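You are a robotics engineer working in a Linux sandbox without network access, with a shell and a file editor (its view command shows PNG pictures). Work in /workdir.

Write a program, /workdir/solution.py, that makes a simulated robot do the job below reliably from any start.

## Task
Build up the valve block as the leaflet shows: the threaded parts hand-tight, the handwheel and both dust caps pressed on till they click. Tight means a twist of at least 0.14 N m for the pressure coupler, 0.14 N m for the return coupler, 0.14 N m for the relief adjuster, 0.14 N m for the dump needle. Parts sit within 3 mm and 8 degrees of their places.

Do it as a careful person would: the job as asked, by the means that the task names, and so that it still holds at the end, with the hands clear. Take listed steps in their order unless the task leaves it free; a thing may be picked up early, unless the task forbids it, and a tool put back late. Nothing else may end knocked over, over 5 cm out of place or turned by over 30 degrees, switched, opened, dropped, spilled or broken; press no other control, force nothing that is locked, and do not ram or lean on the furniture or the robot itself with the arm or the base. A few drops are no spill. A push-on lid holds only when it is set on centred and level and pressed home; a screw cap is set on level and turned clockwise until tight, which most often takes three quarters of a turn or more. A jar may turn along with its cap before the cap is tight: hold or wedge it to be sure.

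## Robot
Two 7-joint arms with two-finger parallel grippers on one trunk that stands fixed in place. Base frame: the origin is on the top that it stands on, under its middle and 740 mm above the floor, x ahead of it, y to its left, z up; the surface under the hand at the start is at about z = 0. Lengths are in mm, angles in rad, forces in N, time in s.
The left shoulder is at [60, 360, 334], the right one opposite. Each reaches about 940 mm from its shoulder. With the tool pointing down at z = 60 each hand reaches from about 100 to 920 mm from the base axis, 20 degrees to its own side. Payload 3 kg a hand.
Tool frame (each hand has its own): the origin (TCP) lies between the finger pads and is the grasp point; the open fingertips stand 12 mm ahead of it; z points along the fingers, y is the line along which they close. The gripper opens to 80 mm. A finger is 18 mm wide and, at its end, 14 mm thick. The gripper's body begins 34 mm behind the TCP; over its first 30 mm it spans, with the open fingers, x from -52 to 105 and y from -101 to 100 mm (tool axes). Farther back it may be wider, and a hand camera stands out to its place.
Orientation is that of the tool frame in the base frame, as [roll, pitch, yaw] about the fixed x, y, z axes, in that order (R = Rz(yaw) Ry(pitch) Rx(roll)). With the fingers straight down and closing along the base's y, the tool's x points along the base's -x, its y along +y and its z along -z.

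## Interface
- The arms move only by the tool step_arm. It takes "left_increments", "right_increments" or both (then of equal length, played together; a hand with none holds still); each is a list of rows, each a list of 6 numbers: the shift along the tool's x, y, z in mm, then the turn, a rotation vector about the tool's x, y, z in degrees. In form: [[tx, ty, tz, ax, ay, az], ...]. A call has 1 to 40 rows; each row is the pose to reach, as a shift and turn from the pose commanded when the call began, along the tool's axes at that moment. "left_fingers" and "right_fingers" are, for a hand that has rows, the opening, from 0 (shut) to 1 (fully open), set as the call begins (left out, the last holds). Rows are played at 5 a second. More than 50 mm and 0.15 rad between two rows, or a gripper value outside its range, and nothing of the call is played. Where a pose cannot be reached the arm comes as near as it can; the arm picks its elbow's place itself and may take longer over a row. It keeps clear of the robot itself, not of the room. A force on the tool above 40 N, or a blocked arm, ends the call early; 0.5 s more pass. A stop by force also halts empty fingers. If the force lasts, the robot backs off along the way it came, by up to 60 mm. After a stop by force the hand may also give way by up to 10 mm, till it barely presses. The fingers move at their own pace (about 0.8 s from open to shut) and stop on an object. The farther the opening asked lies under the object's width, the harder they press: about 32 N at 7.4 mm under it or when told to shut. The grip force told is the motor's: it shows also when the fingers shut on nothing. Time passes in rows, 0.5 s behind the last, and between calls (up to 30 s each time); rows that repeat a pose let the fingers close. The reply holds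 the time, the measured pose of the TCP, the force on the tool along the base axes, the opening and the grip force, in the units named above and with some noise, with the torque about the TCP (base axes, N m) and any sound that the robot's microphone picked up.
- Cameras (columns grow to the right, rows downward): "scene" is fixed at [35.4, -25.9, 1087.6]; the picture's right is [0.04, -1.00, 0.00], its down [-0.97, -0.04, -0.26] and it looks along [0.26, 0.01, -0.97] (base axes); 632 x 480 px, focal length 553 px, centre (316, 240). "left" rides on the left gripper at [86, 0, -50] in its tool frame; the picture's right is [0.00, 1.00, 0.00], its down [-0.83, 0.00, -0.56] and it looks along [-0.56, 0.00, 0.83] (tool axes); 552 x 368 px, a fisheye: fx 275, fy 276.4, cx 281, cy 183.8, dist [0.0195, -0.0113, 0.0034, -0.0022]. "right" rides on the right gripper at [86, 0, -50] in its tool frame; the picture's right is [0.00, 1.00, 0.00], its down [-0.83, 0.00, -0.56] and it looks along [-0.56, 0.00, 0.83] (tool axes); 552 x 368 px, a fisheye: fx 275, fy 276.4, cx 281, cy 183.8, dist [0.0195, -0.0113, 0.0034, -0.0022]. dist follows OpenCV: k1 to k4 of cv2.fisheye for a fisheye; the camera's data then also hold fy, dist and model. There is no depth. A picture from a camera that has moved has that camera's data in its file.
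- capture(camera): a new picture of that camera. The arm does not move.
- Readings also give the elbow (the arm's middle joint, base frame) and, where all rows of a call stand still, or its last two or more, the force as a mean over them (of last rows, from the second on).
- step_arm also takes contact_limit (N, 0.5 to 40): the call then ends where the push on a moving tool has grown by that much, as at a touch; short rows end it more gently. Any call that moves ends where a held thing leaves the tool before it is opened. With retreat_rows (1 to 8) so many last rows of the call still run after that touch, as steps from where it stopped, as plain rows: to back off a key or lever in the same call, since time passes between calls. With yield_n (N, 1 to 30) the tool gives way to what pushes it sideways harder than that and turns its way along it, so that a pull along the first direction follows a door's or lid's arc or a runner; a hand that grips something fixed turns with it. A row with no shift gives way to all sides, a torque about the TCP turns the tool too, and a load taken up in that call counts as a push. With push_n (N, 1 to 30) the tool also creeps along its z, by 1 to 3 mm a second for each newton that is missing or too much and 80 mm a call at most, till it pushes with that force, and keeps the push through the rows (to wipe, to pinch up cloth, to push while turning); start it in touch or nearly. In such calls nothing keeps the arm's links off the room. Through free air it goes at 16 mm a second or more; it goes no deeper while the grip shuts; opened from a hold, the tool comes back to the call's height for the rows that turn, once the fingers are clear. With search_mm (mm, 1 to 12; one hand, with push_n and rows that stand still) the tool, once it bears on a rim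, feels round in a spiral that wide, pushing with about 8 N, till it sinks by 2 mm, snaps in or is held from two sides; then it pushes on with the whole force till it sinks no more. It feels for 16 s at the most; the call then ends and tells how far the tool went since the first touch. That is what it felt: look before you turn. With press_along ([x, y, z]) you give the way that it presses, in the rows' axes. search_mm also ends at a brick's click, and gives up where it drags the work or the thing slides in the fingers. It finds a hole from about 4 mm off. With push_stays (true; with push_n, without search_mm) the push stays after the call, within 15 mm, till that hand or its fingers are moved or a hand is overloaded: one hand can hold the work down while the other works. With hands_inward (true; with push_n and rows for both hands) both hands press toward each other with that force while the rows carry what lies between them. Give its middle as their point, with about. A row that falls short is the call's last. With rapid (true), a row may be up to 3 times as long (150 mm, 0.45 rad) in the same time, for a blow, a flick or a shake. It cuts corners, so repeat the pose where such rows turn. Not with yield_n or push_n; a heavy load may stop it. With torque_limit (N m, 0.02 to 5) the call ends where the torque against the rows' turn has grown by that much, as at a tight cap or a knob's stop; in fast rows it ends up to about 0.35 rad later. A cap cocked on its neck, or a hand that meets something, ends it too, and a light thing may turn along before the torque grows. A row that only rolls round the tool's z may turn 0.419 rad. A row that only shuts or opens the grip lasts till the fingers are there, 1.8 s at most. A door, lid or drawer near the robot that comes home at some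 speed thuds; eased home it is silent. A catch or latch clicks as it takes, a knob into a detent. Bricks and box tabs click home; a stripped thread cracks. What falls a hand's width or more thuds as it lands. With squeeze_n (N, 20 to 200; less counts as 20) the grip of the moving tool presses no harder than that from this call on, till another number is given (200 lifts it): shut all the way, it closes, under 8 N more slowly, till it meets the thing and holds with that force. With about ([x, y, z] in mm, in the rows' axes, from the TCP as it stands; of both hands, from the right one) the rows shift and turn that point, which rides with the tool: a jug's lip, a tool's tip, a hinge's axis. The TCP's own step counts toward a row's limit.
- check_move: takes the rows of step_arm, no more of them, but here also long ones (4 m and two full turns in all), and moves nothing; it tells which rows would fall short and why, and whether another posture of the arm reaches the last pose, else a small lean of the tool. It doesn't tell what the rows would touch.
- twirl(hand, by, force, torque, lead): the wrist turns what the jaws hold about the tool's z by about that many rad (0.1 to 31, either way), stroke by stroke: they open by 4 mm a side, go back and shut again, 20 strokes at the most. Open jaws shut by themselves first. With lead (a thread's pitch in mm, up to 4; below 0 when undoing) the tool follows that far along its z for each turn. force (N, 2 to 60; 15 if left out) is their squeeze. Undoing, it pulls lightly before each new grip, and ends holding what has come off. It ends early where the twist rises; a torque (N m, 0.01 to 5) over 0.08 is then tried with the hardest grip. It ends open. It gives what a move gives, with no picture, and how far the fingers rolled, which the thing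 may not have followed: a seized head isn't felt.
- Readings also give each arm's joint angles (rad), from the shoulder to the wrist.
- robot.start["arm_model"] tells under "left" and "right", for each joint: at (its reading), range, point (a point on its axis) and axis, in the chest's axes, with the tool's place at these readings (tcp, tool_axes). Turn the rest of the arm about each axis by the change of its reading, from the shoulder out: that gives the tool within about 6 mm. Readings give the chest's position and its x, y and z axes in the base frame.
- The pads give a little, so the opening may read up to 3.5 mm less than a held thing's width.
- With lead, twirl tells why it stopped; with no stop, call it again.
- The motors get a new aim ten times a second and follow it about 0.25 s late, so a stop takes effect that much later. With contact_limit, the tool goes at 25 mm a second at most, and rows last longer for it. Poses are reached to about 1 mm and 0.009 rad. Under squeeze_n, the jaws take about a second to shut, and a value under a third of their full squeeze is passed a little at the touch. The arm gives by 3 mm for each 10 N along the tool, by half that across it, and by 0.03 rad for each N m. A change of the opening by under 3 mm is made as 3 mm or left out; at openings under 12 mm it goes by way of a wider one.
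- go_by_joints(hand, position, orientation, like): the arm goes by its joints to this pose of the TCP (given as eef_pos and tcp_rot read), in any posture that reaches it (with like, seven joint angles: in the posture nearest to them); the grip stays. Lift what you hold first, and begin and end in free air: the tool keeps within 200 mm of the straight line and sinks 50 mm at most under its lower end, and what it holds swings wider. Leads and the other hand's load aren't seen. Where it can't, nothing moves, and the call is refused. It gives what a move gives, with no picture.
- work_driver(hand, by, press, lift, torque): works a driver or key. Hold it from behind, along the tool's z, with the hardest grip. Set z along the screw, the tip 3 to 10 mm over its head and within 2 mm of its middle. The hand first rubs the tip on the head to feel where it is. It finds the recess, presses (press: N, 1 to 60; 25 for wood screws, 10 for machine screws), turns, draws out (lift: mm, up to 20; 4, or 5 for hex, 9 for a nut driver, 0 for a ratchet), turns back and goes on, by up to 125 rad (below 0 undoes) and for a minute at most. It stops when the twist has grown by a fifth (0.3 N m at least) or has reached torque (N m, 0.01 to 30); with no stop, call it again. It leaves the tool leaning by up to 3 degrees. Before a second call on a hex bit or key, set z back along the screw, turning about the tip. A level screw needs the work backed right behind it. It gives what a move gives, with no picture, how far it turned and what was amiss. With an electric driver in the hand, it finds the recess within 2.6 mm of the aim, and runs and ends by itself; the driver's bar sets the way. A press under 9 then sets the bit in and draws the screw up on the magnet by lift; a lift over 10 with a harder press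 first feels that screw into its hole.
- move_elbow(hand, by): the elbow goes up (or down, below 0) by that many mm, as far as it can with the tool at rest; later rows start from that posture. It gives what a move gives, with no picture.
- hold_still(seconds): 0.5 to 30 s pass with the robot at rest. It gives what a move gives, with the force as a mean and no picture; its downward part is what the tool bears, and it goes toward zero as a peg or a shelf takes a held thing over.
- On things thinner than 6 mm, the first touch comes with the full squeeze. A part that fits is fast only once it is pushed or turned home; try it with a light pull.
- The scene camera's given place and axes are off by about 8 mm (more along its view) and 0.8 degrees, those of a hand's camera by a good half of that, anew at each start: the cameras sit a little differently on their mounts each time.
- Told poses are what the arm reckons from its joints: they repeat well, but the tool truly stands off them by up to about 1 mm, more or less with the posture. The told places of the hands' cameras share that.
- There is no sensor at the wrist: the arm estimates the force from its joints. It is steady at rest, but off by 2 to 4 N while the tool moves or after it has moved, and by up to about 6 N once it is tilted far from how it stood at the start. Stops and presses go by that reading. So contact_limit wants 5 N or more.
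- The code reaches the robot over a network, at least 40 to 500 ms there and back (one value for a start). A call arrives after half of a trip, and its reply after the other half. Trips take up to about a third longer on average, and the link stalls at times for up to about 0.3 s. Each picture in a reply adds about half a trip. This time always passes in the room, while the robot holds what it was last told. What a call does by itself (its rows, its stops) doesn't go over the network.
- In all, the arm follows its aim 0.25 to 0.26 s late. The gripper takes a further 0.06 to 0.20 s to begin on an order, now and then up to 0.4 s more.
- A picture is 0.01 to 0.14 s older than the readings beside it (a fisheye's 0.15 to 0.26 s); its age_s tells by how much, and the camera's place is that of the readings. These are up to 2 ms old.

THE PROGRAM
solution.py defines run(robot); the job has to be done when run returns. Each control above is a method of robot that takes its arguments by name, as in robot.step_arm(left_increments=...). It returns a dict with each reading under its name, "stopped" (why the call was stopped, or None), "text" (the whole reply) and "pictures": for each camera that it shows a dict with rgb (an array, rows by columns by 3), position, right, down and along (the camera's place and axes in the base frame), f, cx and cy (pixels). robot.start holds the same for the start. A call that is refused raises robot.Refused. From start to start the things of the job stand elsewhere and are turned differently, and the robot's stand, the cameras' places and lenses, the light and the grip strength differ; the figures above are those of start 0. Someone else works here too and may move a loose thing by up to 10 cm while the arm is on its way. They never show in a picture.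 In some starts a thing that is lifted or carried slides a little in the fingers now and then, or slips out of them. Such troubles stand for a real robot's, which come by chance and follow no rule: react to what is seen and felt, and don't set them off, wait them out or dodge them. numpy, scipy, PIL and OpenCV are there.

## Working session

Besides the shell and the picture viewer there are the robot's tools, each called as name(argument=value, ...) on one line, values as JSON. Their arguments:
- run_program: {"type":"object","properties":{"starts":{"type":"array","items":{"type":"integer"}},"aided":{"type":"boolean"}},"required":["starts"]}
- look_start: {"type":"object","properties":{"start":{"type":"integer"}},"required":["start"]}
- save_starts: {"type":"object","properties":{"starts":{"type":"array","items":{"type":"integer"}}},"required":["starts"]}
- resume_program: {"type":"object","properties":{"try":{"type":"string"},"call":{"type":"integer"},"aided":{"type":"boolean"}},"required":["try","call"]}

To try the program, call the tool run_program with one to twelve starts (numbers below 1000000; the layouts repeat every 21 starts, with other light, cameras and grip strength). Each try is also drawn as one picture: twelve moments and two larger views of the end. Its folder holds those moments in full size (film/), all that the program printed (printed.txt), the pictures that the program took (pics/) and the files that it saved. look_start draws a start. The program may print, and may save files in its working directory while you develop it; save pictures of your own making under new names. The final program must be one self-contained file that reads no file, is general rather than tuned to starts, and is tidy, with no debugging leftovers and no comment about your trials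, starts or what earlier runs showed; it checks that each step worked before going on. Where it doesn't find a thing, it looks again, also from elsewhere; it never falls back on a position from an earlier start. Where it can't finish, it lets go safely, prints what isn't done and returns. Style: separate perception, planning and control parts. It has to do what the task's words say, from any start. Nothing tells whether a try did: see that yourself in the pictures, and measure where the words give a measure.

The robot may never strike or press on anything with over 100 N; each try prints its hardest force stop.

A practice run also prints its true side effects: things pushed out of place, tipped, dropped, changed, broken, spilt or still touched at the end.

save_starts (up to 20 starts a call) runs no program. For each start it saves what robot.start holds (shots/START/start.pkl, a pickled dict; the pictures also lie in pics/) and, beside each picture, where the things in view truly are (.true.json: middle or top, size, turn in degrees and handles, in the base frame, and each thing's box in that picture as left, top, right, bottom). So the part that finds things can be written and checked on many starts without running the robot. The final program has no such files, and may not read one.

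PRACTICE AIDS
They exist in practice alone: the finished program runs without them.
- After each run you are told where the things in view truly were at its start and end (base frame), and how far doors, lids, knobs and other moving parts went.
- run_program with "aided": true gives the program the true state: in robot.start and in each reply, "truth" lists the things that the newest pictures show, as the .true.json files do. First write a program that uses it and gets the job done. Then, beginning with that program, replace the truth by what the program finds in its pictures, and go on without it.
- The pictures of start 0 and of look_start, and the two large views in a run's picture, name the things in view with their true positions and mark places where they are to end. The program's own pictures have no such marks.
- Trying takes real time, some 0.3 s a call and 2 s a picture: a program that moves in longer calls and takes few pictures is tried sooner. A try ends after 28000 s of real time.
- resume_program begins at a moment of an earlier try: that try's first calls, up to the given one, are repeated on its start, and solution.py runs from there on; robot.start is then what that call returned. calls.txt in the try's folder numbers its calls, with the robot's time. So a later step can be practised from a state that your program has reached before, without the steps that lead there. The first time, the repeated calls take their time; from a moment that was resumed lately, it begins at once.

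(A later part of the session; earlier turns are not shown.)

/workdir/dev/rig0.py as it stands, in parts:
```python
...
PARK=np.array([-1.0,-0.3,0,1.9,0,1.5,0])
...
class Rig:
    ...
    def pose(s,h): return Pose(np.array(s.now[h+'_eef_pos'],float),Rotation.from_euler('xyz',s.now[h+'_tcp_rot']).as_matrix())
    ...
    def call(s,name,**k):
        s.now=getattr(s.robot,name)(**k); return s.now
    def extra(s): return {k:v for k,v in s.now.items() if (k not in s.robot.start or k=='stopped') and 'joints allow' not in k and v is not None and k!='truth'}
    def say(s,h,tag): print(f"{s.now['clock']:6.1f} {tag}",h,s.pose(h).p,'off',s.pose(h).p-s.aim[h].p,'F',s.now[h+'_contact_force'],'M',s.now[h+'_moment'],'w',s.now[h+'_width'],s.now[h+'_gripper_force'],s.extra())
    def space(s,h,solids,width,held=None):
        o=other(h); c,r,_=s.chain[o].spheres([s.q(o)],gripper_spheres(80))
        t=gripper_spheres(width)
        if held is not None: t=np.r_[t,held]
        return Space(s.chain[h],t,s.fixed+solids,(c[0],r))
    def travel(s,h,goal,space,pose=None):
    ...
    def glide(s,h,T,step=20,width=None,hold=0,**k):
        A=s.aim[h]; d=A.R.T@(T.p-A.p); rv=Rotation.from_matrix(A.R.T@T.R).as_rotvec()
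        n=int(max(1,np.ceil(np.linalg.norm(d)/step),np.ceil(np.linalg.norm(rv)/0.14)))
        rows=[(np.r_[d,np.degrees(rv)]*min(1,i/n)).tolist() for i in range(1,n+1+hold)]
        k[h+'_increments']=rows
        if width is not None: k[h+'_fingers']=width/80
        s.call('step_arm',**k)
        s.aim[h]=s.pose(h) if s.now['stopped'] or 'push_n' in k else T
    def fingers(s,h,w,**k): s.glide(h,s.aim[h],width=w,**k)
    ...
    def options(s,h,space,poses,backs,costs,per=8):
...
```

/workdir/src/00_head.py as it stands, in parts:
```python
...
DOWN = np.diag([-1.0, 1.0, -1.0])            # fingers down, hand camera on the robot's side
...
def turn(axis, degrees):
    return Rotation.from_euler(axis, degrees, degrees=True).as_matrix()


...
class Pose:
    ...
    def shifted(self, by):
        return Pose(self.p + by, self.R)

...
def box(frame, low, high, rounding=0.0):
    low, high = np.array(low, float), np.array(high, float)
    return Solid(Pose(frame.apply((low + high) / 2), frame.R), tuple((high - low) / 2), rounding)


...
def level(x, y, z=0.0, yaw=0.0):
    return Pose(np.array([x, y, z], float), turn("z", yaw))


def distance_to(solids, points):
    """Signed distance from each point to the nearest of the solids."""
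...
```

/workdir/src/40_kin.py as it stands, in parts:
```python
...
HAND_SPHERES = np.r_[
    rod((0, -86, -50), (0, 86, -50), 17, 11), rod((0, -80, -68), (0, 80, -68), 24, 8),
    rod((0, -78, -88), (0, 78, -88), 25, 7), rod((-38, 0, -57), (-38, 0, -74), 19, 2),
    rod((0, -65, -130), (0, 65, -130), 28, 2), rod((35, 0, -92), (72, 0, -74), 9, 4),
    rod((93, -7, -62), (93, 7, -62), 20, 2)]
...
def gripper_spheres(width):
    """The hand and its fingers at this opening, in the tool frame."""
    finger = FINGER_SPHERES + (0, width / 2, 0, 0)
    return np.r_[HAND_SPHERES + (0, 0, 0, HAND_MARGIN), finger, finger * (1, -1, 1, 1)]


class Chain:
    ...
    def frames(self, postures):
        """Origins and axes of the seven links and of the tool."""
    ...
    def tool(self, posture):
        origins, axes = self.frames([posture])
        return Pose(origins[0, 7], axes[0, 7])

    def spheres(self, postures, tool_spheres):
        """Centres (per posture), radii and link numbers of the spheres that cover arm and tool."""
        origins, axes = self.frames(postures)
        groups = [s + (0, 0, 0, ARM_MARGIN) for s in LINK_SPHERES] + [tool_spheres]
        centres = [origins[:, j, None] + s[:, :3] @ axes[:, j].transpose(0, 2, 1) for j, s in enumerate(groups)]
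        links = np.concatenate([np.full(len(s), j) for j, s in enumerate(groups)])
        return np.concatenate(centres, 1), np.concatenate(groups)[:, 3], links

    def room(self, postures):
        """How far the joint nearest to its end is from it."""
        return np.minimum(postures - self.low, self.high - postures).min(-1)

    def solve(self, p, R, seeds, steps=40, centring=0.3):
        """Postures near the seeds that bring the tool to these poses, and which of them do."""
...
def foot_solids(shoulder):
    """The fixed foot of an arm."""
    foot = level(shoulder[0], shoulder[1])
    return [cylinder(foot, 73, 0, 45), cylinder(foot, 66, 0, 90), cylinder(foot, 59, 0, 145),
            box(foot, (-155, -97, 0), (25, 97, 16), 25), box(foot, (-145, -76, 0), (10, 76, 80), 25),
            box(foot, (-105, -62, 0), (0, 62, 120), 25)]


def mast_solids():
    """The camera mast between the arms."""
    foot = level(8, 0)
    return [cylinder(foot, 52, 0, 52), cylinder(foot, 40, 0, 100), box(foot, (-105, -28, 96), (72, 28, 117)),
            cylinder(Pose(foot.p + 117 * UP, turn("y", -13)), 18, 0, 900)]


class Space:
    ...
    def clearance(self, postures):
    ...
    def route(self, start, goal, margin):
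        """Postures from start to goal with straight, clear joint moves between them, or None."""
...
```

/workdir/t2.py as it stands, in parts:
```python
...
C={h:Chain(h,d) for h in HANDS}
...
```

```bash
cd /workdir; grep -v -e settled -e '^\[' -e ' pre ' -e ' at ' $(ls -d runs/* | tail -1)/printed.txt | cut -c1-420
```

```text
pick check poppet (15, 0) [ 0.09  0.04  0.03  2.83 -0.    0.28  0.39] [ 0.11  0.25  0.01  2.79 -0.02  0.1   0.41]
  12.1 shut left [423.7 314.2  37.9] off [-0.3  0.2 -0.1] F [0.1, -0.4, 0.7] M [0.07, 0.02, -0.02] w 6.1 32.0 {'left_mean force': [-0.04, -0.41, 0.71], 'right_mean force': [1.3, 0.52, -1.77]}
  14.7 lifted left [423.3 314.3  92.7] off [-0.7  0.3 -0.3] F [0.3, -1.0, -0.6] M [0.05, 0.18, -0.05] w 6.1 32.3 {'left_mean force': [0.38, -0.99, -0.71], 'right_mean force': [1.26, 0.54, -1.8]}
  19.0 over left [317.8 -43.9 106. ] off [-0.2  0.1  0. ] F [0.1, -1.3, 0.0] M [0.15, 0.03, -0.04] w 6.3 32.8 {'left_mean force': [0.08, -1.28, -0.06], 'right_mean force': [1.6, -0.19, -1.53]}
  21.2 in left [318.1 -44.3  74.7] off [ 0.1 -0.3 -0.3] F [-0.8, -0.3, 0.9] M [0.06, 0.09, 0.06] w 6.5 31.9 {}
  22.6 open left [318.1 -44.2  74.7] off [ 0.1 -0.2 -0.3] F [-0.8, -0.4, 1.3] M [0.05, 0.11, 0.03] w 20.4 0.1 {'left_mean force': [-0.84, -0.43, 1.26], 'right_mean force': [1.61, -0.25, -1.52]}
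   truth [([318.0, -44.0, 51.0], 0, -15.0), ([437.0, 181.0, 21.0], 0, 113.0)]
pick check poppet (30, 0) [ 0.22  0.14  0.2   2.67 -0.09  0.34  1.03] [ 0.3   0.32  0.1   2.63 -0.18  0.19  1.1 ]
  35.2 shut left [436.7 181.4  38. ] off [-0.3  0.4  0. ] F [0.4, -0.6, 0.7] M [0.1, 0.06, -0.02] w 6.5 32.2 {'left_mean force': [0.35, -0.54, 0.7], 'right_mean force': [0.87, 1.28, -1.21]}
  37.8 lifted left [436.5 181.3  92.6] off [-0.5  0.3 -0.4] F [-0.1, -1.5, 0.0] M [0.06, 0.05, -0.03] w 6.5 32.1 {'left_mean force': [-0.13, -1.53, -0.01], 'right_mean force': [0.86, 1.28, -1.23]}
  41.6 over left [ 317.9 -116.3  106. ] off [-0.1 -0.3  0. ] F [-0.4, -0.8, 1.6] M [0.15, -0.02, 0.09] w 6.5 31.8 {'left_mean force': [-0.26, -0.78, 1.68], 'right_mean force': [1.07, 0.55, -0.62]}
  43.9 in left [ 317.8 -116.    75.2] off [-0.2  0.   0.2] F [-0.1, -0.5, 1.2] M [0.12, 0.17, 0.1] w 6.5 32.1 {}
  45.6 open left [ 317.8 -116.    75. ] off [-0.2  0.   0. ] F [-0.3, -0.6, 1.3] M [0.14, 0.16, 0.09] w 20.4 0.1 {'left_mean force': [-0.31, -0.59, 1.32], 'right_mean force': [1.07, 0.56, -0.65]}
   truth [([318.0, -44.0, 51.0], 0, -15.0), ([318.0, -116.0, 51.0], 0, 84.0)]
pick relief poppet (-180, 0) [ 0.65  0.32  0.6   2.46  2.72 -0.45  1.61] [ 0.87  0.44  0.4   2.45  2.59 -0.32  1.76]
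  62.3 shut left [190.1  76.1  38.3] off [0.1 0.1 0.3] F [-0.4, -0.4, 1.0] M [0.08, 0.07, 0.11] w 8.2 32.9 {'left_mean force': [-0.28, -0.46, 0.96], 'right_mean force': [1.25, 0.3, -1.22]}
  65.0 lifted left [189.8  76.   92.9] off [-0.2  0.  -0.1] F [0.3, 0.0, -0.5] M [-0.05, 0.17, -0.09] w 8.2 32.4 {'left_mean force': [0.23, -0.04, -0.6], 'right_mean force': [1.25, 0.28, -1.2]}
Traceback (most recent call last):
  File "solution.py", line 374, in run
    try: job(g,robot)
         ~~~^^^^^^^^^
  File "solution.py", line 412, in job
    pick(x,h); G=bring(x,h,ports[port]); g.glide(h,G.shifted(-deep*UP),4,contact_limit=6); g.say(h,'in'); leave(x,h,ports[port]-[0,0,x['h']])
                 ~~~~~^^^^^^^^^^^^^^^^^
  File "solution.py", line 404, in bring
    g.travel(h,q2,sp,poses[i].shifted(20*UP)); G=poses[i].shifted(-12*UP)
    ~~~~~~~~^^^^^^^^^^^^^^^^^^^^^^^^^^^^^^^^^
  File "solution.py", line 341, in travel
    s.call('go_by_joints',hand=h,position=T.p.tolist(),orientation=Rotation.from_matrix(T.R).as_euler('xyz').tolist(),like=q.tolist())
    ~~~~~~^^^^^^^^^^^^^^^^^^^^^^^^^^^^^^^^^^^^^^^^^^^^^^^^^^^^^^^^^^^^^^^^^^^^^^^^^^^^^^^^^^^^^^^^^^^^^^^^^^^^^^^^^^^^^^^^^^^^^^^^^^^^
  File "solution.py", line 324, in call
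    s.now=getattr(s.robot,name)(**k); return s.now
          ~~~~~~~~~~~~~~~~~~~~~^^^^^
Refused: it found no way there; nothing moved
```

```bash
cd /workdir; cat > dev/e6.py <<'E'
def run(robot):
    g=Rig(robot)
    T=robot.start['truth']
    lf=[x for x in T if x['name']=='leaflet'][0]
    b=[x for x in T if 'board' in x['name']][0]; bc=np.array(b['centre'][:2])+[0,235 if 'coup' in b['name'] else -235]
    fixed=[box(level(*bc),(-55,-70,0),(55,70,60)),box(level(*bc),(-70,-115,0),(70,115,10)),box(level(*bc),(-13,-92,0),(13,92,33)),box(level(bc[0],bc[1]+235),(-55,-85,0),(55,85,20)),box(level(bc[0],bc[1]-235),(-62,-75,0),(62,75,24))]
    F=level(*lf['centre'][:2],0,lf['yaw']+90)@Pose(np.array([-96.,0,0]),turn('y',27))
    fixed.append(box(F,(0,-212,0),(120,212,300)))
    g.travel('left',PARK,g.space('left',fixed,80))
    h='right'; log=[]
    pts=[(159,-421,17),(300,-20,100),(126,-464,17),(16,-504,15),(350,-300,200),(184,-352,15),(169,-287,30),(200,-200,200),(77,35,36),(57,-85,15),(21,-98,15),(400,-500,30),(198,366,28),(176,256,28),(146,-213,15),(50,-580,42),(240,-440,17),(135,-211,36),(132,214,28),(207,-369,30),(300,-20,100),(111,-199,42),(134,-496,17),(228,-323,44)]
    g.fingers(h,50)
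    for p in pts:
        sp=g.space(h,fixed,50)
        Y=[(y,pt) for y in range(-180,180,15) for pt in (-25,-15,0,15,30,45)]
        poses=[Pose(np.array(p,float),turn('z',y)@turn('y',pt)@DOWN) for y,pt in Y]
        op=g.options(h,sp,poses,[-55*t.z for t in poses],[abs(pt)/30 for y,pt in Y])
        if not op: print(p,'no option'); continue
        _,_,i,q2,q=op[0]; G=poses[i]
        path=sp.route(g.q(h),q2,15)
        print(p,Y[i],q2,'cl',sp.clearance(np.array([q2,q])),'path',None if path is None else len(path))
        if path is None: continue
        a=g.q(h); todo=[]
        for b in path:
            n=int(np.ceil(np.abs(b-a).max()/1.6)); todo+=list(np.linspace(a,b,n+1)[1:]); a=b
        fails=0
        while todo and fails<4:
            qq=todo[0]; a=g.q(h); Tq=g.chain[h].tool(qq); Q=np.linspace(a,qq,30); tp=g.chain[h].frames(Q)[0][:,7]; t0=g.now['clock']
            info=f"dq {np.abs(qq-a).max():.2f} cl {sp.clearance(Q).min():.0f} room {g.chain[h].room(Q).min():.2f} sink {min(tp[0,2],tp[-1,2])-tp[:,2].min():.0f} dev {np.linalg.norm(tp-np.linspace(tp[0],tp[-1],30),axis=1).max():.0f}"
            try:
                g.call('go_by_joints',hand=h,position=Tq.p.tolist(),orientation=Rotation.from_matrix(Tq.R).as_euler('xyz').tolist(),like=qq.tolist()); g.aim[h]=Tq
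                e=np.abs(g.q(h)-qq).max(); dt=g.now['clock']-t0
                if e>0.05 or g.now['stopped'] or dt>1.3+2.2*np.abs(qq-a).max(): print('   ok',info,f"dt {dt:.1f} err {e:.2f}",g.now['stopped'])
                log.append((a,qq,g.q(h),dt)); todo.pop(0)
            except robot.Refused as e:
                print('   REFUSED',info,a,qq); fails+=1; log.append((a,qq,None,0)); todo.insert(0,(a+qq)/2)
        if todo: continue
        g.glide(h,G,12); e=g.pose(h).p-G.p
        if np.abs(e).max()>1.5 or g.now['stopped'] or g.extra(): g.say(h,'   at')
        print('    dq from plan',np.abs(g.q(h)-q).max().round(2),'cl',sp.clearance([g.q(h)]))
        g.glide(h,G.shifted(-55*G.z),12)
    pickle.dump(log,open('log.pkl','wb'))
E
cat src/00_head.py src/40_kin.py dev/rig0.py dev/e6.py > solution.py
```

```text
(no output)
```

run_program(starts=[20], aided=true)

```text
start 20: the program ran to its end; ended at 226 s after 127 calls; force stops 0; side effects: none; picture: runs/009_start20/film.png
truly, at the start (base frame, mm): check poppet middle [393.0, 302.0, 21.0], turned -19.0 degrees; check spring middle [482.0, 527.0, 16.0], turned 171.0 degrees; check poppet middle [187.0, 448.0, 21.0], turned -52.0 degrees; check spring middle [43.0, 190.0, 16.0], turned 156.0 degrees; relief poppet middle [383.0, 219.0, 21.0], turned -114.0 degrees; relief spring middle [401.0, 65.0, 16.0], turned 130.0 degrees; pressure coupler middle [234.0, -266.0, 33.0], turned 70.0 degrees; return coupler middle [148.0, 10.0, 28.0], turned -77.0 degrees; relief adjuster middle [230.0, -216.0, 19.0], turned 78.0 degrees; dump needle middle [388.0, -228.0, 28.0], turned -32.0 degrees; pressure dust cap middle [306.0, -279.0, 9.0], turned 78.0 degrees; return dust cap middle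 [88.0, 3.0, 12.0], turned -83.0 degrees; dump handwheel middle [474.0, 343.0, 9.0], turned -137.0 degrees; leaflet middle [565.0, 1.0, 133.0], turned -96.0 degrees; poppet board middle [290.0, 355.0, 10.0], turned -90.0 degrees; coupler board middle [290.0, -115.0, 12.0], turned -90.0 degrees
truly, at the end (base frame, mm): check poppet middle [393.0, 302.0, 21.0], turned -19.0 degrees; check spring middle [482.0, 527.0, 16.0], turned 171.0 degrees; check poppet middle [187.0, 448.0, 21.0], turned -52.0 degrees; check spring middle [43.0, 190.0, 16.0], turned 156.0 degrees; relief poppet middle [383.0, 219.0, 21.0], turned -114.0 degrees; relief spring middle [401.0, 65.0, 16.0], turned 130.0 degrees; pressure coupler middle [255.0, -238.0, 15.0], turned -18.0 degrees; return coupler middle [148.0, 10.0, 28.0], turned -77.0 degrees; relief adjuster middle [231.0, -215.0, 19.0], turned 93.0 degrees; dump needle middle [388.0, -228.0, 28.0], turned -32.0 degrees; pressure dust cap middle [306.0, -279.0, 9.0], turned 78.0 degrees; return dust cap middle [88.0, 3.0, 12.0], turned -83.0 degrees; dump handwheel middle [474.0, 343.0, 9.0], turned -137.0 degrees; coupler board middle [290.0, -115.0, 12.0], turned -90.0 degrees
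dev 34 dt 3.3 err 0.08 None
   ok dq 1.32 cl 30 room 0.30 sink 0 dev 38 dt 3.0 err 0.09 None
    dq from plan 0.09 cl [49.77]
(111, -199, 42) (-180, -15) [ 1.23  0.14 -0.51  2.85 -2.54 -0.44  0.14] cl [29.33 12.57] path 1
   ok dq 1.16 cl 53 room 0.28 sink 0 dev 33 dt 2.9 err 0.16 None
   REFUSED dq 1.16 cl 29 room 0.14 sink 3 dev 30 [ 1.8   0.02 -0.98  2.76 -1.38  0.04 -0.55] [ 1.23  0.14 -0.51  2.85 -2.54 -0.44  0.14]
   ok dq 0.58 cl 33 room 0.23 sink 0 dev 8 dt 2.5 err 0.09 None
   REFUSED dq 0.66 cl 21 room 0.14 sink 3 dev 10 [ 1.59  0.07 -0.83  2.83 -1.88 -0.2  -0.3 ] [ 1.23  0.14 -0.51  2.85 -2.54 -0.44  0.14]
   ok dq 0.33 cl 21 room 0.20 sink 0 dev 2 dt 1.9 err 0.06 None
   REFUSED dq 0.31 cl 29 room 0.14 sink 1 dev 3 [ 1.35  0.11 -0.61  2.83 -2.23 -0.31 -0.07] [ 1.23  0.14 -0.51  2.85 -2.54 -0.44  0.14]
   ok dq 0.16 cl 44 room 0.20 sink 0 dev 1 dt 2.0 err 0.04 None
   REFUSED dq 0.15 cl 29 room 0.14 sink 0 dev 1 [ 1.26  0.12 -0.53  2.84 -2.4  -0.37  0.05] [ 1.23  0.14 -0.51  2.85 -2.54 -0.44  0.14]
(134, -496, 17) (-180, -15) [ 0.3   0.44 -1.22  2.85 -2.52 -0.36 -1.52] cl [33.6   4.39] path 1
   REFUSED dq 1.57 cl 34 room 0.19 sink 5 dev 83 [ 1.26  0.12 -0.53  2.84 -2.4  -0.37  0.05] [ 0.3   0.44 -1.22  2.85 -2.52 -0.36 -1.52]
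   ok dq 0.79 cl 43 room 0.19 sink 0 dev 22 dt 3.2 err 0.06 None
   REFUSED dq 0.83 cl 34 room 0.19 sink 3 dev 21 [ 0.72  0.27 -0.81  2.83 -2.5  -0.36 -0.69] [ 0.3   0.44 -1.22  2.85 -2.52 -0.36 -1.52]
   REFUSED dq 0.41 cl 34 room 0.19 sink 0 dev 5 [ 0.5   0.35 -1.01  2.84 -2.52 -0.37 -1.11] [ 0.3   0.44 -1.22  2.85 -2.52 -0.36 -1.52]
   ok dq 0.20 cl 42 room 0.20 sink 0 dev 1 dt 1.9 err 0.02 None
   REFUSED dq 0.22 cl 34 room 0.19 sink 0 dev 1 [ 0.38  0.39 -1.1   2.84 -2.54 -0.36 -1.3 ] [ 0.3   0.44 -1.22  2.85 -2.52 -0.36 -1.52]
(228, -323, 44) (-90, -15) [ 1.9   0.47 -1.5   2.85 -2.57 -0.42 -1.73] cl [20.4  10.07] path 1
   REFUSED dq 1.52 cl 20 room 0.15 sink 0 dev 20 [ 0.38  0.39 -1.1   2.84 -2.54 -0.36 -1.3 ] [ 1.9   0.47 -1.5   2.85 -2.57 -0.42 -1.73]
   REFUSED dq 0.76 cl 29 room 0.18 sink 0 dev 4 [ 0.38  0.39 -1.1   2.84 -2.54 -0.36 -1.3 ] [ 1.14  0.43 -1.3   2.85 -2.56 -0.39 -1.51]
   REFUSED dq 0.38 cl 35 room 0.19 sink 0 dev 1 [ 0.38  0.39 -1.1   2.84 -2.54 -0.36 -1.3 ] [ 0.76  0.41 -1.2   2.84 -2.55 -0.38 -1.41]
   ok dq 0.19 cl 39 room 0.20 sink 0 dev 0 dt 3.8 err 0.02 None
   REFUSED dq 0.18 cl 35 room 0.19 sink 0 dev 0 [ 0.58  0.4  -1.16  2.85 -2.53 -0.37 -1.37] [ 0.76  0.41 -1.2   2.84 -2.55 -0.38 -1.41]
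```

```bash
cd /workdir; cat $(ls -d runs/* | tail -1)/printed.txt | cut -c1-300 | head -70
```

```text
(159, -421, 17) (150, -15) [ 0.2   0.32 -0.91  2.87 -2.6  -0.39 -0.74] cl [27.43  4.39] path 2
   ok dq 0.34 cl 26 room 0.91 sink 0 dev 17 dt 2.4 err 0.03 None
   REFUSED dq 1.10 cl 27 room 0.17 sink 15 dev 53 [ 0.24  0.14 -0.52  2.5  -1.5   0.32 -0.1 ] [ 0.2   0.32 -0.91  2.87 -2.6  -0.39 -0.74]
   REFUSED dq 0.56 cl 27 room 0.17 sink 13 dev 15 [ 0.18  0.22 -0.68  2.69 -2.04 -0.02 -0.44] [ 0.2   0.32 -0.91  2.87 -2.6  -0.39 -0.74]
   ok dq 0.28 cl 42 room 0.26 sink 0 dev 4 dt 2.0 err 0.10 None
   REFUSED dq 0.36 cl 27 room 0.17 sink 0 dev 4 [ 0.23  0.26 -0.86  2.8  -2.24 -0.21 -0.69] [ 0.2   0.32 -0.91  2.87 -2.6  -0.39 -0.74]
   ok dq 0.18 cl 41 room 0.20 sink 0 dev 1 dt 1.8 err 0.05 None
   REFUSED dq 0.22 cl 27 room 0.17 sink 0 dev 1 [ 0.23  0.29 -0.92  2.85 -2.38 -0.3  -0.76] [ 0.2   0.32 -0.91  2.87 -2.6  -0.39 -0.74]
(300, -20, 100) (105, 0) [ 1.24 -0.06 -0.29  2.67 -0.03  0.52 -0.85] cl [100.52  61.45] path 2
   ok dq 0.53 cl 25 room 0.19 sink 3 dev 10 dt 3.0 err 0.02 None
   ok dq 0.89 cl 23 room 0.21 sink 0 dev 25 dt 2.4 err 0.09 None
   ok dq 0.92 cl 28 room 0.29 sink 0 dev 27 dt 2.5 err 0.21 None
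    dq from plan 0.19 cl [61.49]
(126, -464, 17) (150, -15) [ 0.06  0.37 -1.06  2.86 -2.59 -0.38 -1.02] cl [35.25  4.39] path 2
  34.5    at right [ 138.2 -471.4   70. ] off [12.2 -7.4 53. ] F [2.9, 2.3, 0.0] M [-0.27, 0.2, 0.05] w 50.0 0.1 {'right hand out of reach, approached as far as the arm can': "row 1 (row 1: the arm would meet the robot's body; short by 11.0 mm and 0.0 rad)"}
    dq from plan 0.58 cl [34.22]
(16, -504, 15) (120, -15) [-0.64  0.44 -1.13  2.82 -2.53 -0.39 -1.32] cl [46.55  2.39] path 1
    dq from plan 0.05 cl [2.33]
(350, -300, 200) (-165, -15) [ 1.37 -1.01 -1.09  2.66 -0.74  1.49 -2.51] cl [102.81  66.42] path 1
    dq from plan 0.06 cl [70.44]
(184, -352, 15) (-165, -15) [ 0.92  0.35 -0.95  2.85 -2.58 -0.4  -0.86] cl [35.61  2.39] path 1
   ok dq 0.93 cl 33 room 0.28 sink 0 dev 47 dt 2.5 err 0.06 None
   REFUSED dq 0.93 cl 28 room 0.18 sink 5 dev 59 [ 1.07 -0.28 -0.95  2.76 -1.64  0.5  -1.68] [ 0.92  0.35 -0.95  2.85 -2.58 -0.4  -0.86]
   REFUSED dq 0.46 cl 31 room 0.18 sink 5 dev 17 [ 0.98  0.03 -0.94  2.8  -2.11  0.06 -1.26] [ 0.92  0.35 -0.95  2.85 -2.58 -0.4  -0.86]
   ok dq 0.23 cl 31 room 0.21 sink 0 dev 4 dt 2.0 err 0.03 None
   REFUSED dq 0.23 cl 36 room 0.18 sink 4 dev 5 [ 0.92  0.18 -0.92  2.83 -2.36 -0.16 -1.06] [ 0.92  0.35 -0.95  2.85 -2.58 -0.4  -0.86]
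   ok dq 0.12 cl 39 room 0.20 sink 0 dev 1 dt 1.8 err 0.06 None
   REFUSED dq 0.16 cl 33 room 0.18 sink 0 dev 1 [ 0.96  0.27 -0.99  2.85 -2.42 -0.28 -1.02] [ 0.92  0.35 -0.95  2.85 -2.58 -0.4  -0.86]
(169, -287, 30) (-180, -15) [ 1.    0.23 -0.79  2.86 -2.61 -0.43 -0.32] cl [43.9  17.39] path 1
   REFUSED dq 0.70 cl 33 room 0.14 sink 0 dev 5 [ 0.96  0.27 -0.99  2.85 -2.42 -0.28 -1.02] [ 1.    0.23 -0.79  2.86 -2.61 -0.43 -0.32]
   ok dq 0.35 cl 33 room 0.18 sink 0 dev 1 dt 2.7 err 0.01 None
   REFUSED dq 0.34 cl 44 room 0.14 sink 0 dev 1 [ 0.97  0.25 -0.88  2.85 -2.52 -0.36 -0.66] [ 1.    0.23 -0.79  2.86 -2.61 -0.43 -0.32]
   ok dq 0.17 cl 44 room 0.18 sink 0 dev 0 dt 1.8 err 0.01 None
   REFUSED dq 0.16 cl 44 room 0.14 sink 0 dev 0 [ 0.98  0.24 -0.83  2.85 -2.57 -0.39 -0.48] [ 1.    0.23 -0.79  2.86 -2.61 -0.43 -0.32]
   ok dq 0.08 cl 46 room 0.16 sink 0 dev 0 dt 1.8 err 0.03 None
   REFUSED dq 0.11 cl 44 room 0.14 sink 0 dev 0 [ 1.    0.24 -0.83  2.86 -2.57 -0.41 -0.44] [ 1.    0.23 -0.79  2.86 -2.61 -0.43 -0.32]
(200, -200, 200) (60, 45) [ 1.48 -0.28 -0.54  2.6  -0.16  1.58  0.04] cl [114.39  78.75] path 1
    dq from plan 0.05 cl [83.]
(77, 35, 36) (45, 45) [ 1.48  0.5  -0.17  2.13  0.46  1.28  0.21] cl [38.92  5.6 ] path 1
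  83.1    at right [78.5 37.  39.9] off [1.5 2.  3.9] F [2.7, 2.0, 17.1] M [-0.27, -1.11, 0.16] w 50.0 0.1 {}
    dq from plan 0.04 cl [8.94]
(57, -85, 15) (150, -25) [ 0.15  0.47  0.69  2.75 -2.34 -0.18  0.52] cl [33.55  2.2 ] path 2
   ok dq 1.02 cl 16 room 0.59 sink 1 dev 23 dt 4.5 err 0.02 None
   ok dq 1.03 cl 31 room 0.27 sink 0 dev 30 dt 2.5 err 0.12 None
   ok dq 0.71 cl 27 room 0.27 sink 9 dev 35 dt 2.0 err 0.07 None
    dq from plan 0.11 cl [2.44]
(21, -98, 15) (60, 0) [ 2.18  0.28 -0.61  2.62 -2.61 -0.32 -3.1 ] cl [7.17 3.  ] path 3
   ok dq 0.35 cl 19 room 0.06 sink 0 dev 5 dt 4.3 err 0.02 None
   ok dq 1.62 cl 24 room 0.16 sink 0 dev 9 dt 3.2 err 0.09 None
   ok dq 0.16 cl 7 room 0.16 sink 0 dev 2 dt 1.4 err 0.09 None
    dq from plan 0.05 cl [2.93]
(400, -500, 30) (-165, 0) [ 1.37 -0.3  -1.94  2.76 -0.82  0.38 -3.21] cl [48.06 18.  ] path 3
   ok dq 0.08 cl 7 room 0.17 sink 0 dev 1 dt 3.0 err 0.04 None
   ok dq 0.26 cl 11 room 0.08 sink 0 dev 6 dt 1.6 err 0.11 None
   ok dq 1.03 cl 23 room 0.04 sink 0 dev 63 dt 2.7 err 0.10 None
   ok dq 1.01 cl 27 room 0.27 sink 0 dev 79 dt 2.6 err 0.07 None
    dq from plan 0.01 cl [17.95]
(198, 366, 28) (120, -25) [ 0.82  0.88  0.56  1.72 -0.21  0.36 -0.77] cl [11.01  1.89] path 3
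   ok dq 0.80 cl 47 room 0.28 sink 0 dev 69 dt 4.1 err 0.03 None
   REFUSED dq 0.76 cl 11 room 0.84 sink 1 dev 29 [ 1.11  0.46 -0.1   1.96 -0.44  0.38 -1.53] [ 0.82  0.88  0.56  1.72 -0.21  0.36 -0.77]
   ok dq 0.38 cl 48 room 0.95 sink 0 dev 6 dt 2.2 err 0.02 None
   REFUSED dq 0.37 cl 11 room 0.84 sink 1 dev 9 [ 0.96  0.67  0.24  1.84 -0.34  0.37 -1.14] [ 0.82  0.88  0.56  1.72 -0.21  0.36 -0.77]
   ok dq 0.19 cl 34 room 0.94 sink 0 dev 2 dt 1.8 err 0.01 None
   REFUSED dq 0.17 cl 11 room 0.84 sink 1 dev 2 [ 0.89  0.78  0.41  1.78 -0.28  0.37 -0.94] [ 0.82  0.88  0.56  1.72 -0.21  0.36 -0.77]
   ok dq 0.09 cl 23 room 0.90 sink 0 dev 1 dt 1.8 err 0.01 None
   REFUSED dq 0.08 cl 11 room 0.84 sink 0 dev 1 [ 0.85  0.83  0.48  1.75 -0.26  0.36 -0.85] [ 0.82  0.88  0.56  1.72 -0.21  0.36 -0.77]
(176, 256, 28) (-180, -15) [ 0.61  0.83  0.77  1.83 -0.42  0.79 -1.61] cl [25.6  15.39] path 1
    dq from plan 0.0 cl [15.64]
(146, -213, 15) (-15, 15) [ 0.5   0.23 -0.03  2.83 -2.54 -0.33 -3.  ] cl [27.44  2.39] path 2
   REFUSED dq 1.27 cl 24 room 0.20 sink 6 dev 67 [ 0.59  0.41  0.42  2.07 -1.27  0.11 -2.5 ] [ 0.5   0.23 -0.03  2.83 -2.54 -0.33 -3.  ]
```

```bash
cd /workdir; cat > t3.py <<'E'
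from t2 import *
log=pickle.load(open('runs/009_start20/log.pkl','rb'))
ch=C['right']; ft=foot_solids(ch.shoulder)+foot_solids(C['left'].shoulder)
def row(q):
    c,r,l=ch.spheres([q],gripper_spheres(50)); c=c[0]; r=r-np.where(l<7,8,0)
    nh=len(HAND_SPHERES); i0=np.flatnonzero(l==7)[0]; l=l.copy(); l[i0+nh-2:i0+nh]=8; l[i0+nh:]=9
    d=distance_to(ft,c)-r
    D=np.linalg.norm(c[:,None]-c,axis=2)-r[:,None]-r
    return np.array([d[l==k].min() for k in (4,5,6,7,8,9)]+[D[l==k][:,l<=1].min() for k in (4,5,6,7,8)]+[D[l>=7][:,l==4].min()]).round().astype(int)
seen=set()
R=[(row(b if c is None else c),'REF' if c is None else 'ok ',b if c is None else c) for a,b,c,dt in log]
for r,t,q in sorted(R,key=lambda a:a[0][:11].min()):
    if tuple(r) in seen or r[:11].min()>62: continue
    seen.add(tuple(r)); print(t,r,q)
E
python3 t3.py
```

```text
REF [203 152 107  25 142  67  56  28  39  27 146  15] [ 1.9   0.47 -1.5   2.85 -2.57 -0.42 -1.73]
REF [158 121  73  27 148  53  53  52  56  32 162   6] [ 0.2   0.32 -0.91  2.87 -2.6  -0.39 -0.74]
REF [144 132  94  27  76  61  92  98  87  33  77  42] [ 0.5   0.23 -0.03  2.83 -2.54 -0.33 -3.  ]
REF [162 151 106  29 146  66  74  90  83  31 152  42] [ 1.23  0.14 -0.51  2.85 -2.54 -0.44  0.14]
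ok  [146 204 188 132 246 188  29 118 151 127 247  22] [ 1.59  0.07 -0.83  2.83 -1.88 -0.2  -0.3 ]
ok  [190 146 107  68  33  78 100  89  94  72  50  40] [ 2.09  0.22 -0.61  2.78 -2.7  -0.32 -3.04]
REF [178 132  89  34 145  56  49  43  60  38 159   8] [ 0.3   0.44 -1.22  2.85 -2.52 -0.36 -1.52]
ok  [129 183 169 142 262 176  35 129 158 139 269   4] [ 0.5   0.21 -0.74  2.83 -1.83 -0.14 -0.83]
ok  [165 123  75  35 146  46  49  42  58  40 161   1] [ 0.07  0.36 -1.07  2.87 -2.58 -0.38 -1.03]
REF [117 139  94  35 140  49 207 396 495 496 546   5] [ 0.82  0.88  0.56  1.72 -0.21  0.36 -0.77]
REF [186 139  95  35 148  60  52  37  52  37 158   7] [ 1.14  0.43 -1.3   2.85 -2.56 -0.39 -1.51]
REF [163 125  79  36 154  55  56  56  63  41 169   3] [ 0.92  0.35 -0.95  2.85 -2.58 -0.4  -0.86]
ok  [177 257 262 241 366 291  38 131 181 175 310   1] [ 1.78  0.08 -1.26  2.74 -1.52  0.01 -1.13]
ok  [169 195 186 182 311 240  39 105 142 165 295   2] [ 0.98  0.03 -0.94  2.8  -2.11  0.06 -1.26]
ok  [157 136 100  71 195 102  41  60  85  76 205   1] [ 0.96  0.27 -0.99  2.85 -2.42 -0.28 -1.02]
ok  [193 147 112  41 148  82  59  56  76  46 162  23] [ 1.    0.48 -1.26  2.8  -2.48 -0.34 -1.92]
ok  [151 135 100  70 192  97  42  70  89  77 204   5] [ 0.23  0.29 -0.92  2.85 -2.38 -0.3  -0.76]
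ok  [201 280 285 279 407 336  42 135 192 214 341  24] [ 0.32 -0.26 -1.07  2.75 -1.61  0.52 -1.94]
ok  [190 142  95  47 155  61  60  42  52  49 165   2] [ 1.29  0.41 -1.25  2.83 -2.61 -0.42 -1.26]
REF [179 134  91  43 152  59  52  43  60  46 164   5] [ 0.76  0.41 -1.2   2.84 -2.55 -0.38 -1.41]
ok  [203 283 286 281 410 339  44 138 194 202 337  13] [ 1.07 -0.28 -0.95  2.76 -1.64  0.5  -1.68]
REF [162 136  87  44 152  53  62  64  65  46 162  21] [ 1.    0.23 -0.79  2.86 -2.61 -0.43 -0.32]
ok  [196 264 260 208 302 277  45 131 167 155 279  36] [ 1.59 -0.07 -1.24  2.72 -1.83  0.01 -3.12]
ok  [160 135  87  46 158  61  56  61  67  48 168  16] [ 1.    0.24 -0.83  2.86 -2.57 -0.41 -0.44]
ok  [174 132  89  47 154  58  50  46  63  51 167   4] [ 0.58  0.4  -1.16  2.85 -2.53 -0.37 -1.37]
ok  [163 152 128 108 237 153  47  76 108 113 243   1] [ 0.92  0.18 -0.92  2.83 -2.36 -0.16 -1.06]
ok  [156 156 133 114 234 143  49  96 123 123 242   7] [ 0.23  0.26 -0.86  2.8  -2.24 -0.21 -0.69]
ok  [162 135  89  49 165  66  58  63  70  52 174  14] [ 0.98  0.24 -0.83  2.85 -2.57 -0.39 -0.48]
ok  [204 156 111  50 157  73  68  50  58  52 172   4] [ 2.53  0.45 -1.3   2.8  -2.59 -0.46 -1.4 ]
ok  [172 130  88  52 156  58  52  50  68  57 171   3] [ 0.38  0.39 -1.1   2.84 -2.54 -0.36 -1.3 ]
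ok  [174 251 269 215 318 279  51 136 200 180 278  12] [ 1.8   0.02 -0.98  2.76 -1.38  0.04 -0.55]
ok  [173 135  93  52 151  55  61  55  70  57 172   2] [-0.66  0.43 -1.11  2.82 -2.56 -0.39 -1.29]
ok  [160 135  92  55 176  79  52  62  75  59 186   8] [ 0.97  0.25 -0.88  2.85 -2.52 -0.36 -0.66]
ok  [154 173 145  81 198 128  52 105 123  82 201  32] [ 1.35  0.11 -0.61  2.83 -2.23 -0.31 -0.07]
ok  [206 156 131  88  53 102 116 125 128 103  96  46] [ 2.14  0.35 -0.53  2.68 -2.67 -0.24 -2.92]
ok  [189 233 270 239 357 267  53 126 201 194 330  34] [ 1.32 -0.34 -1.91  2.76 -0.89  0.41 -3.17]
ok  [166 131  89  54 167  67  53  58  75  59 181   1] [ 0.5   0.35 -1.01  2.84 -2.52 -0.37 -1.11]
ok  [219 172 136  56 155 100  69  56  68  55 160  30] [-0.03  0.5  -1.45  2.77 -2.5  -0.41 -2.08]
ok  [158 160 124  55 172  97  65  99 104  56 176  37] [ 1.26  0.12 -0.53  2.84 -2.4  -0.37  0.05]
ok  [161 137  95  60 180  82  60  73  82  64 192   7] [ 0.72  0.27 -0.81  2.83 -2.5  -0.36 -0.69]
ok  [225 173 130  62  69  74 171 303 370 373 507   3] [ 1.89  0.54 -0.54  2.16 -1.81 -0.05 -0.88]
```

```bash
cd /workdir; cat > dev/e7.py <<'E'
import re
def run(robot):
    g=Rig(robot)
    fixed=[box(level(290,220),(-70,-115,0),(70,115,60)),box(level(290,-15),(-62,-75,0),(62,75,24)),box(level(593,297),(-100,-215,0),(100,215,270))]
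    g.travel('left',PARK,g.space('left',fixed,80))
    h='right'; log=[]; rng=np.random.default_rng(1)
    g.fingers(h,40); S=g.chain[h].shoulder
    ft=foot_solids(S)
    n=0
    while n<44:
        sp=g.space(h,fixed,40)
        mast=n>=32
        az=rng.uniform(-120,110) if not mast else rng.uniform(-100,60); out=turn('z',az)[:,0]; z=rng.choice([20,30,50,90])
        R=turn('z',az+rng.uniform(-180,180))@turn('y',rng.choice([-25,-15,0,15,30,45]))@DOWN
        c0=np.array([S[0],S[1],z]) if not mast else np.array([8,0,z])
        pp=c0+out*np.arange(60,330,3)[:,None]
        cen=pp[:,None]+sp.tool_spheres[:,:3]@R.T
        d=(distance_to(g.fixed,cen)-sp.tool_spheres[:,3]).min(1)
        if not (d>60).any(): continue
        G=Pose(pp[np.flatnonzero(d>60)[0]],R)
        op=g.options(h,sp,[G],[-out*50*0],[0],per=30)
        op=[o for o in op if g.chain[h].solve((G.p-out*55)[None],R[None],[o[4]],10,0)[1][0]]
        if not op: continue
        n+=1
        try: g.travel(h,op[0][4],sp,G)
        except (Trouble,robot.Refused) as e: print('travel',e); continue
        g.glide(h,G.shifted(-out*70),5,hold=2,contact_limit=8)
        m=re.search(r'\(row (\d+): ([^;]*);',g.now['text']); why=m.group(2) if m else str(g.now['stopped'])
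        B=g.pose(h); qb=g.q(h); g.aim[h]=B
        g.glide(h,G,15)
        back=None; qj=None
        for k in range(0,40,4):
            try:
                g.call('go_by_joints',hand=h,position=(B.p+out*k).tolist(),orientation=Rotation.from_matrix(B.R).as_euler('xyz').tolist(),like=qb.tolist()); back=k; g.call('hold_still',seconds=0.5); qj=g.q(h); g.aim[h]=g.pose(h); g.glide(h,G,15); break
            except robot.Refused: pass
        print(n,round(az),z,why,round((G.p-B.p)@out,1),back,qb)
        log.append((mast,why,qb,back,qj,B.p,B.R,out))
        pickle.dump(log,open('log.pkl','wb'))
E
cat src/00_head.py src/40_kin.py dev/rig0.py dev/e7.py > solution.py
```

```text
(no output)
```

run_program(starts=[5], aided=true)

```text
start 5: the program ran to its end; ended at 531 s after 309 calls; force stops 1, the hardest at 43 N; side effects: none; picture: runs/010_start5/film.png
truly, at the start (base frame, mm): check poppet middle [416.0, 322.0, 21.0], turned -71.0 degrees; check spring middle [226.0, 599.0, 16.0], turned -149.0 degrees; check poppet middle [398.0, 250.0, 21.0], turned 13.0 degrees; check spring middle [425.0, 477.0, 16.0], turned 29.0 degrees; relief poppet middle [310.0, 642.0, 21.0], turned 139.0 degrees; relief spring middle [198.0, 366.0, 16.0], turned 137.0 degrees; pressure coupler middle [254.0, 121.0, 43.0], turned -164.0 degrees; return coupler middle [325.0, -217.0, 28.0], turned 42.0 degrees; relief adjuster middle [391.0, -191.0, 19.0], turned -66.0 degrees; dump needle middle [126.0, -173.0, 28.0], turned 139.0 degrees; pressure dust cap middle [109.0, 173.0, 9.0], turned 4.0 degrees; return dust cap middle [437.0, 16.0, 12.0], turned 136.0 degrees; dump handwheel middle [231.0, 663.0, 9.0], turned 148.0 degrees; leaflet middle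 [593.0, 297.0, 133.0], turned -88.0 degrees; poppet board middle [290.0, 455.0, 10.0], turned -90.0 degrees; coupler board middle [290.0, -15.0, 12.0], turned -90.0 degrees
truly, at the end (base frame, mm): check poppet middle [416.0, 322.0, 21.0], turned -71.0 degrees; check spring middle [226.0, 599.0, 16.0], turned -149.0 degrees; check poppet middle [398.0, 250.0, 21.0], turned 13.0 degrees; check spring middle [425.0, 477.0, 16.0], turned 29.0 degrees; relief poppet middle [310.0, 642.0, 21.0], turned 139.0 degrees; relief spring middle [198.0, 366.0, 16.0], turned 137.0 degrees; pressure coupler middle [254.0, 121.0, 43.0], turned -164.0 degrees; return coupler middle [263.0, -127.0, 13.0], turned 20.0 degrees; relief adjuster middle [391.0, -191.0, 19.0], turned -66.0 degrees; dump needle middle [126.0, -173.0, 28.0], turned 139.0 degrees; pressure dust cap middle [109.0, 173.0, 9.0], turned 4.0 degrees; return dust cap middle [437.0, 16.0, 12.0], turned 136.0 degrees; dump handwheel middle [231.0, 663.0, 9.0], turned 148.0 degrees; coupler board middle [293.0, -16.0, 12.0], turned -90.0 degrees; poppet board middle [290.0, 455.0, 10.0], turned -90.0 degrees
-2.5  -0.07 -3.19] [-0.69  0.29 -0.15  2.79 -2.6  -0.08 -3.06] None
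28 -36 30 the arm would meet the robot's body 33.9 0 [-0.87  0.24 -0.02  2.89 -2.61 -0.01 -3.1 ]
29 -95 20 the arm would meet the robot's body 52.5 4 [-0.85  0.34 -0.75  2.88 -2.33  0.04 -2.52]
30 -48 50 the arm would meet the robot's body 20.0 8 [-2.17  0.29  0.94  2.88 -2.84  0.08  1.92]
travel it found no way there; nothing moved
posture differs [-1.81  0.4   0.69  2.78 -2.56 -0.06  0.33] [-1.84  0.4   0.69  2.79 -2.51 -0.04  0.26] None
posture differs [-1.41  0.46  0.46  2.69 -2.52 -0.21 -0.93] [-1.44  0.47  0.52  2.67 -2.65 -0.21 -0.77] None
32 -4 30 the arm would meet the robot's body 31.6 4 [-0.82  0.58  0.1   2.65 -2.51 -0.42 -3.15]
33 23 90 None 69.7 0 [-0.11  0.68  1.22  2.6  -1.61  0.53 -2.  ]
34 36 90 None 70.0 0 [ 0.3   0.49  0.8   2.62 -0.7  -0.06 -0.38]
35 35 50 None 69.8 0 [ 0.52  0.48  0.78  2.53 -0.92  0.42 -1.47]
36 0 90 None 70.2 0 [0.57 0.16 0.73 2.68 0.63 0.66 0.6 ]
posture differs [ 0.82  0.22 -0.14  2.7  -2.24 -0.16  0.63] [ 0.84  0.21 -0.16  2.73 -2.13 -0.15  0.5 ] None
posture differs [ 1.18  0.33 -0.16  2.76 -2.35 -0.07  1.49] [ 1.13  0.33 -0.13  2.78 -2.29 -0.06  1.41] None
37 -51 20 None 70.3 0 [ 1.71  0.4  -0.47  2.69 -2.01 -0.2   1.4 ]
posture differs [ 0.15 -0.01  0.86  2.72 -2.17 -0.07 -0.1 ] [ 0.36 -0.01  0.65  2.73 -2.12 -0.07 -0.18] None
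travel it found no way there; nothing moved
39 -39 50 None 70.2 0 [-0.7  -0.69  2.1   2.52 -2.36 -0.5   1.3 ]
posture differs [-0.54 -0.23  1.71  2.56 -1.88 -0.06 -0.24] [-0.55 -0.21  1.71  2.57 -1.84 -0.05 -0.3 ] None
40 20 90 None 69.6 0 [ 0.24  0.34  0.96  2.59 -0.69  0.44 -2.98]
41 -29 30 stopped in row 2 (right hand): the force on the tool changed by as much as was asked; the commanded pose now lies on the row's line, as far along as the tool got 1.5 0 [ 1.21  0.4  -0.44  2.56 -2.4  -0.26 -2.42]
posture differs [ 1.83  0.25 -0.81  2.77 -0.06  0.42 -0.73] [ 1.76  0.23 -0.76  2.77 -0.12  0.42 -0.68] None
posture differs [ 2.14  0.23 -0.99  2.85  1.09  0.77  0.11] [ 2.05  0.2  -0.91  2.85  1.06  0.73  0.13] None
42 -38 50 None 70.3 0 [ 2.12  0.2  -0.76  2.81  1.19  0.71  0.24]
posture differs [ 1.92  0.2  -0.73  2.76  1.17  0.66 -1.12] [ 1.84  0.19 -0.65  2.76  1.15  0.65 -1.11] None
posture differs [ 1.79  0.25 -0.57  2.7   1.31  0.59 -2.69] [ 1.68  0.23 -0.47  2.71  1.29  0.56 -2.69] None
43 -9 50 None 69.8 0 [ 1.76  0.2  -0.33  2.74  1.46  0.48 -2.65]
44 15 90 None 70.1 0 [ 1.74  0.17 -0.32  2.57  0.22  0.67 -3.01]
```

```bash
cd /workdir; cat > t3.py <<'E'
from t2 import *
import glob
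from scipy.spatial import ConvexHull
log=pickle.load(open(sorted(glob.glob('runs/*'))[-1]+'/log.pkl','rb'))
ch=C['right']; ms=mast_solids()
a=np.radians(np.arange(0,360,15)); ring=lambda r,z:np.c_[r*np.cos(a),r*np.sin(a),a*0+z]
pts=np.r_[ring(72,0),ring(72,15),ring(56,140),[(x,s*y,z) for s in(1,-1) for x,y,z in((15,95,0),(15,95,14),(-130,70,0),(-130,70,14),(-154,25,0),(-154,25,14),(-135,45,70))]]
E_=ConvexHull(pts+[60,-360,0]).equations
def row(q):
    c,r,l=ch.spheres([q],gripper_spheres(40)); c=c[0]; r=r-np.where(l<7,8,0)
    nh=len(HAND_SPHERES); i0=np.flatnonzero(l==7)[0]; l=l.copy(); r[i0:i0+nh]-=3; l[i0+nh-2:i0+nh]=8; l[i0+nh:]=9
    d=(c@E_[:,:3].T+E_[:,3]).max(1)-r
    D=np.linalg.norm(c[:,None]-c,axis=2)-r[:,None]-r
    m=[distance_to([s],c)-r for s in ms]
    return np.array([d[l==k].min() for k in (6,7,8,9)]+[D[l==k][:,l<=1].min() for k in (4,5,6,7,8)]).round().astype(int),np.array([x[l>=4].min() for x in m]).round().astype(int)
for mast,why,qb,back,qj,p,R,out in log:
    print(why[-22:],row(qb)[int(mast)],back,None if qj is None else row(qj)[int(mast)].min())
E
python3 t3.py
```

```text
 meet the robot's body [ 85  45 166 113  87  28  62  35 147] 0 28
 meet the robot's body [108  67  32  95  91 103 105  88  63] 0 33
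 meet the robot's body [ 99  19  80  62 114 108 102  62  83] 0 19
 meet the robot's body [ 98  19 116  63  72  39  76  36 149] 4 22
 meet the robot's body [ 48  25 147  50  76  37  41  47 172] 0 24
 meet the robot's body [111  60  25  66 113 121 106  64  30] 0 25
 meet the robot's body [ 86  34 149  76  43  68  80  50 181] 0 35
 meet the robot's body [100  47 163  76  99 101  89  46 167] 0 46
 meet the robot's body [109  40 135  90  55  63  93  49 137] 0 41
 meet the robot's body [122  52 167  89  99 113 105  52 171] 0 51
 meet the robot's body [ 87  25 126  29 105 110  89  65 184] 0 26
 meet the robot's body [118  70  39  35  55  38 107  58  26] 4 30
None [131  69  70  79  72 101 129  96  69] 0 69
 meet the robot's body [105  72  40  89  87  14  39  59  38] 0 14
 meet the robot's body [ 91  21 131  69  81  74  87  37 130] 4 25
 meet the robot's body [ 80  18  75  52  89  82  79  42 104] 0 18
 meet the robot's body [71 53 29 92 53 39 62 48 67] 0 29
 meet the robot's body [81 46 28 77 47 49 65 68 65] 0 28
 meet the robot's body [ 97  36  36  55 108 110  95  79  55] 0 36
 meet the robot's body [119  76  40  98 117 130 115  78  45] 0 40
 meet the robot's body [104  42 158  93  67  39  58  37 146] 0 37
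 meet the robot's body [114  29 107  74  85  98  92  32 143] 0 28
 meet the robot's body [119  71  35  99 120 132 115  79  47] 0 35
 meet the robot's body [122  41 108  82   6 100 126  78 109] 0 7
 meet the robot's body [71 32 39 66 85 69 66 44 62] 0 32
 meet the robot's body [ 83  13  93  59  36  79  84  39 144] 4 17
 meet the robot's body [ 93  70  37 123  88   9  68  80  74] 8 11
 meet the robot's body [111  37  93  75 118 130 109  66  96] 4 42
None [76 43 24 47] 0 24
None [73 41  5 53] 0 5
None [45 27  6 48] 0 6
None [42 40  7 19] 0 8
None [18 20  5 47] 0 4
None [35 23  9 11] 0 9
None [77 44 14 54] 0 14
 along as the tool got [ 98 101  65 126] 0 64
None [32 39 22 37] 0 22
None [30 33 -3 52] 0 -3
None [45 44 10  7] 0 8
```

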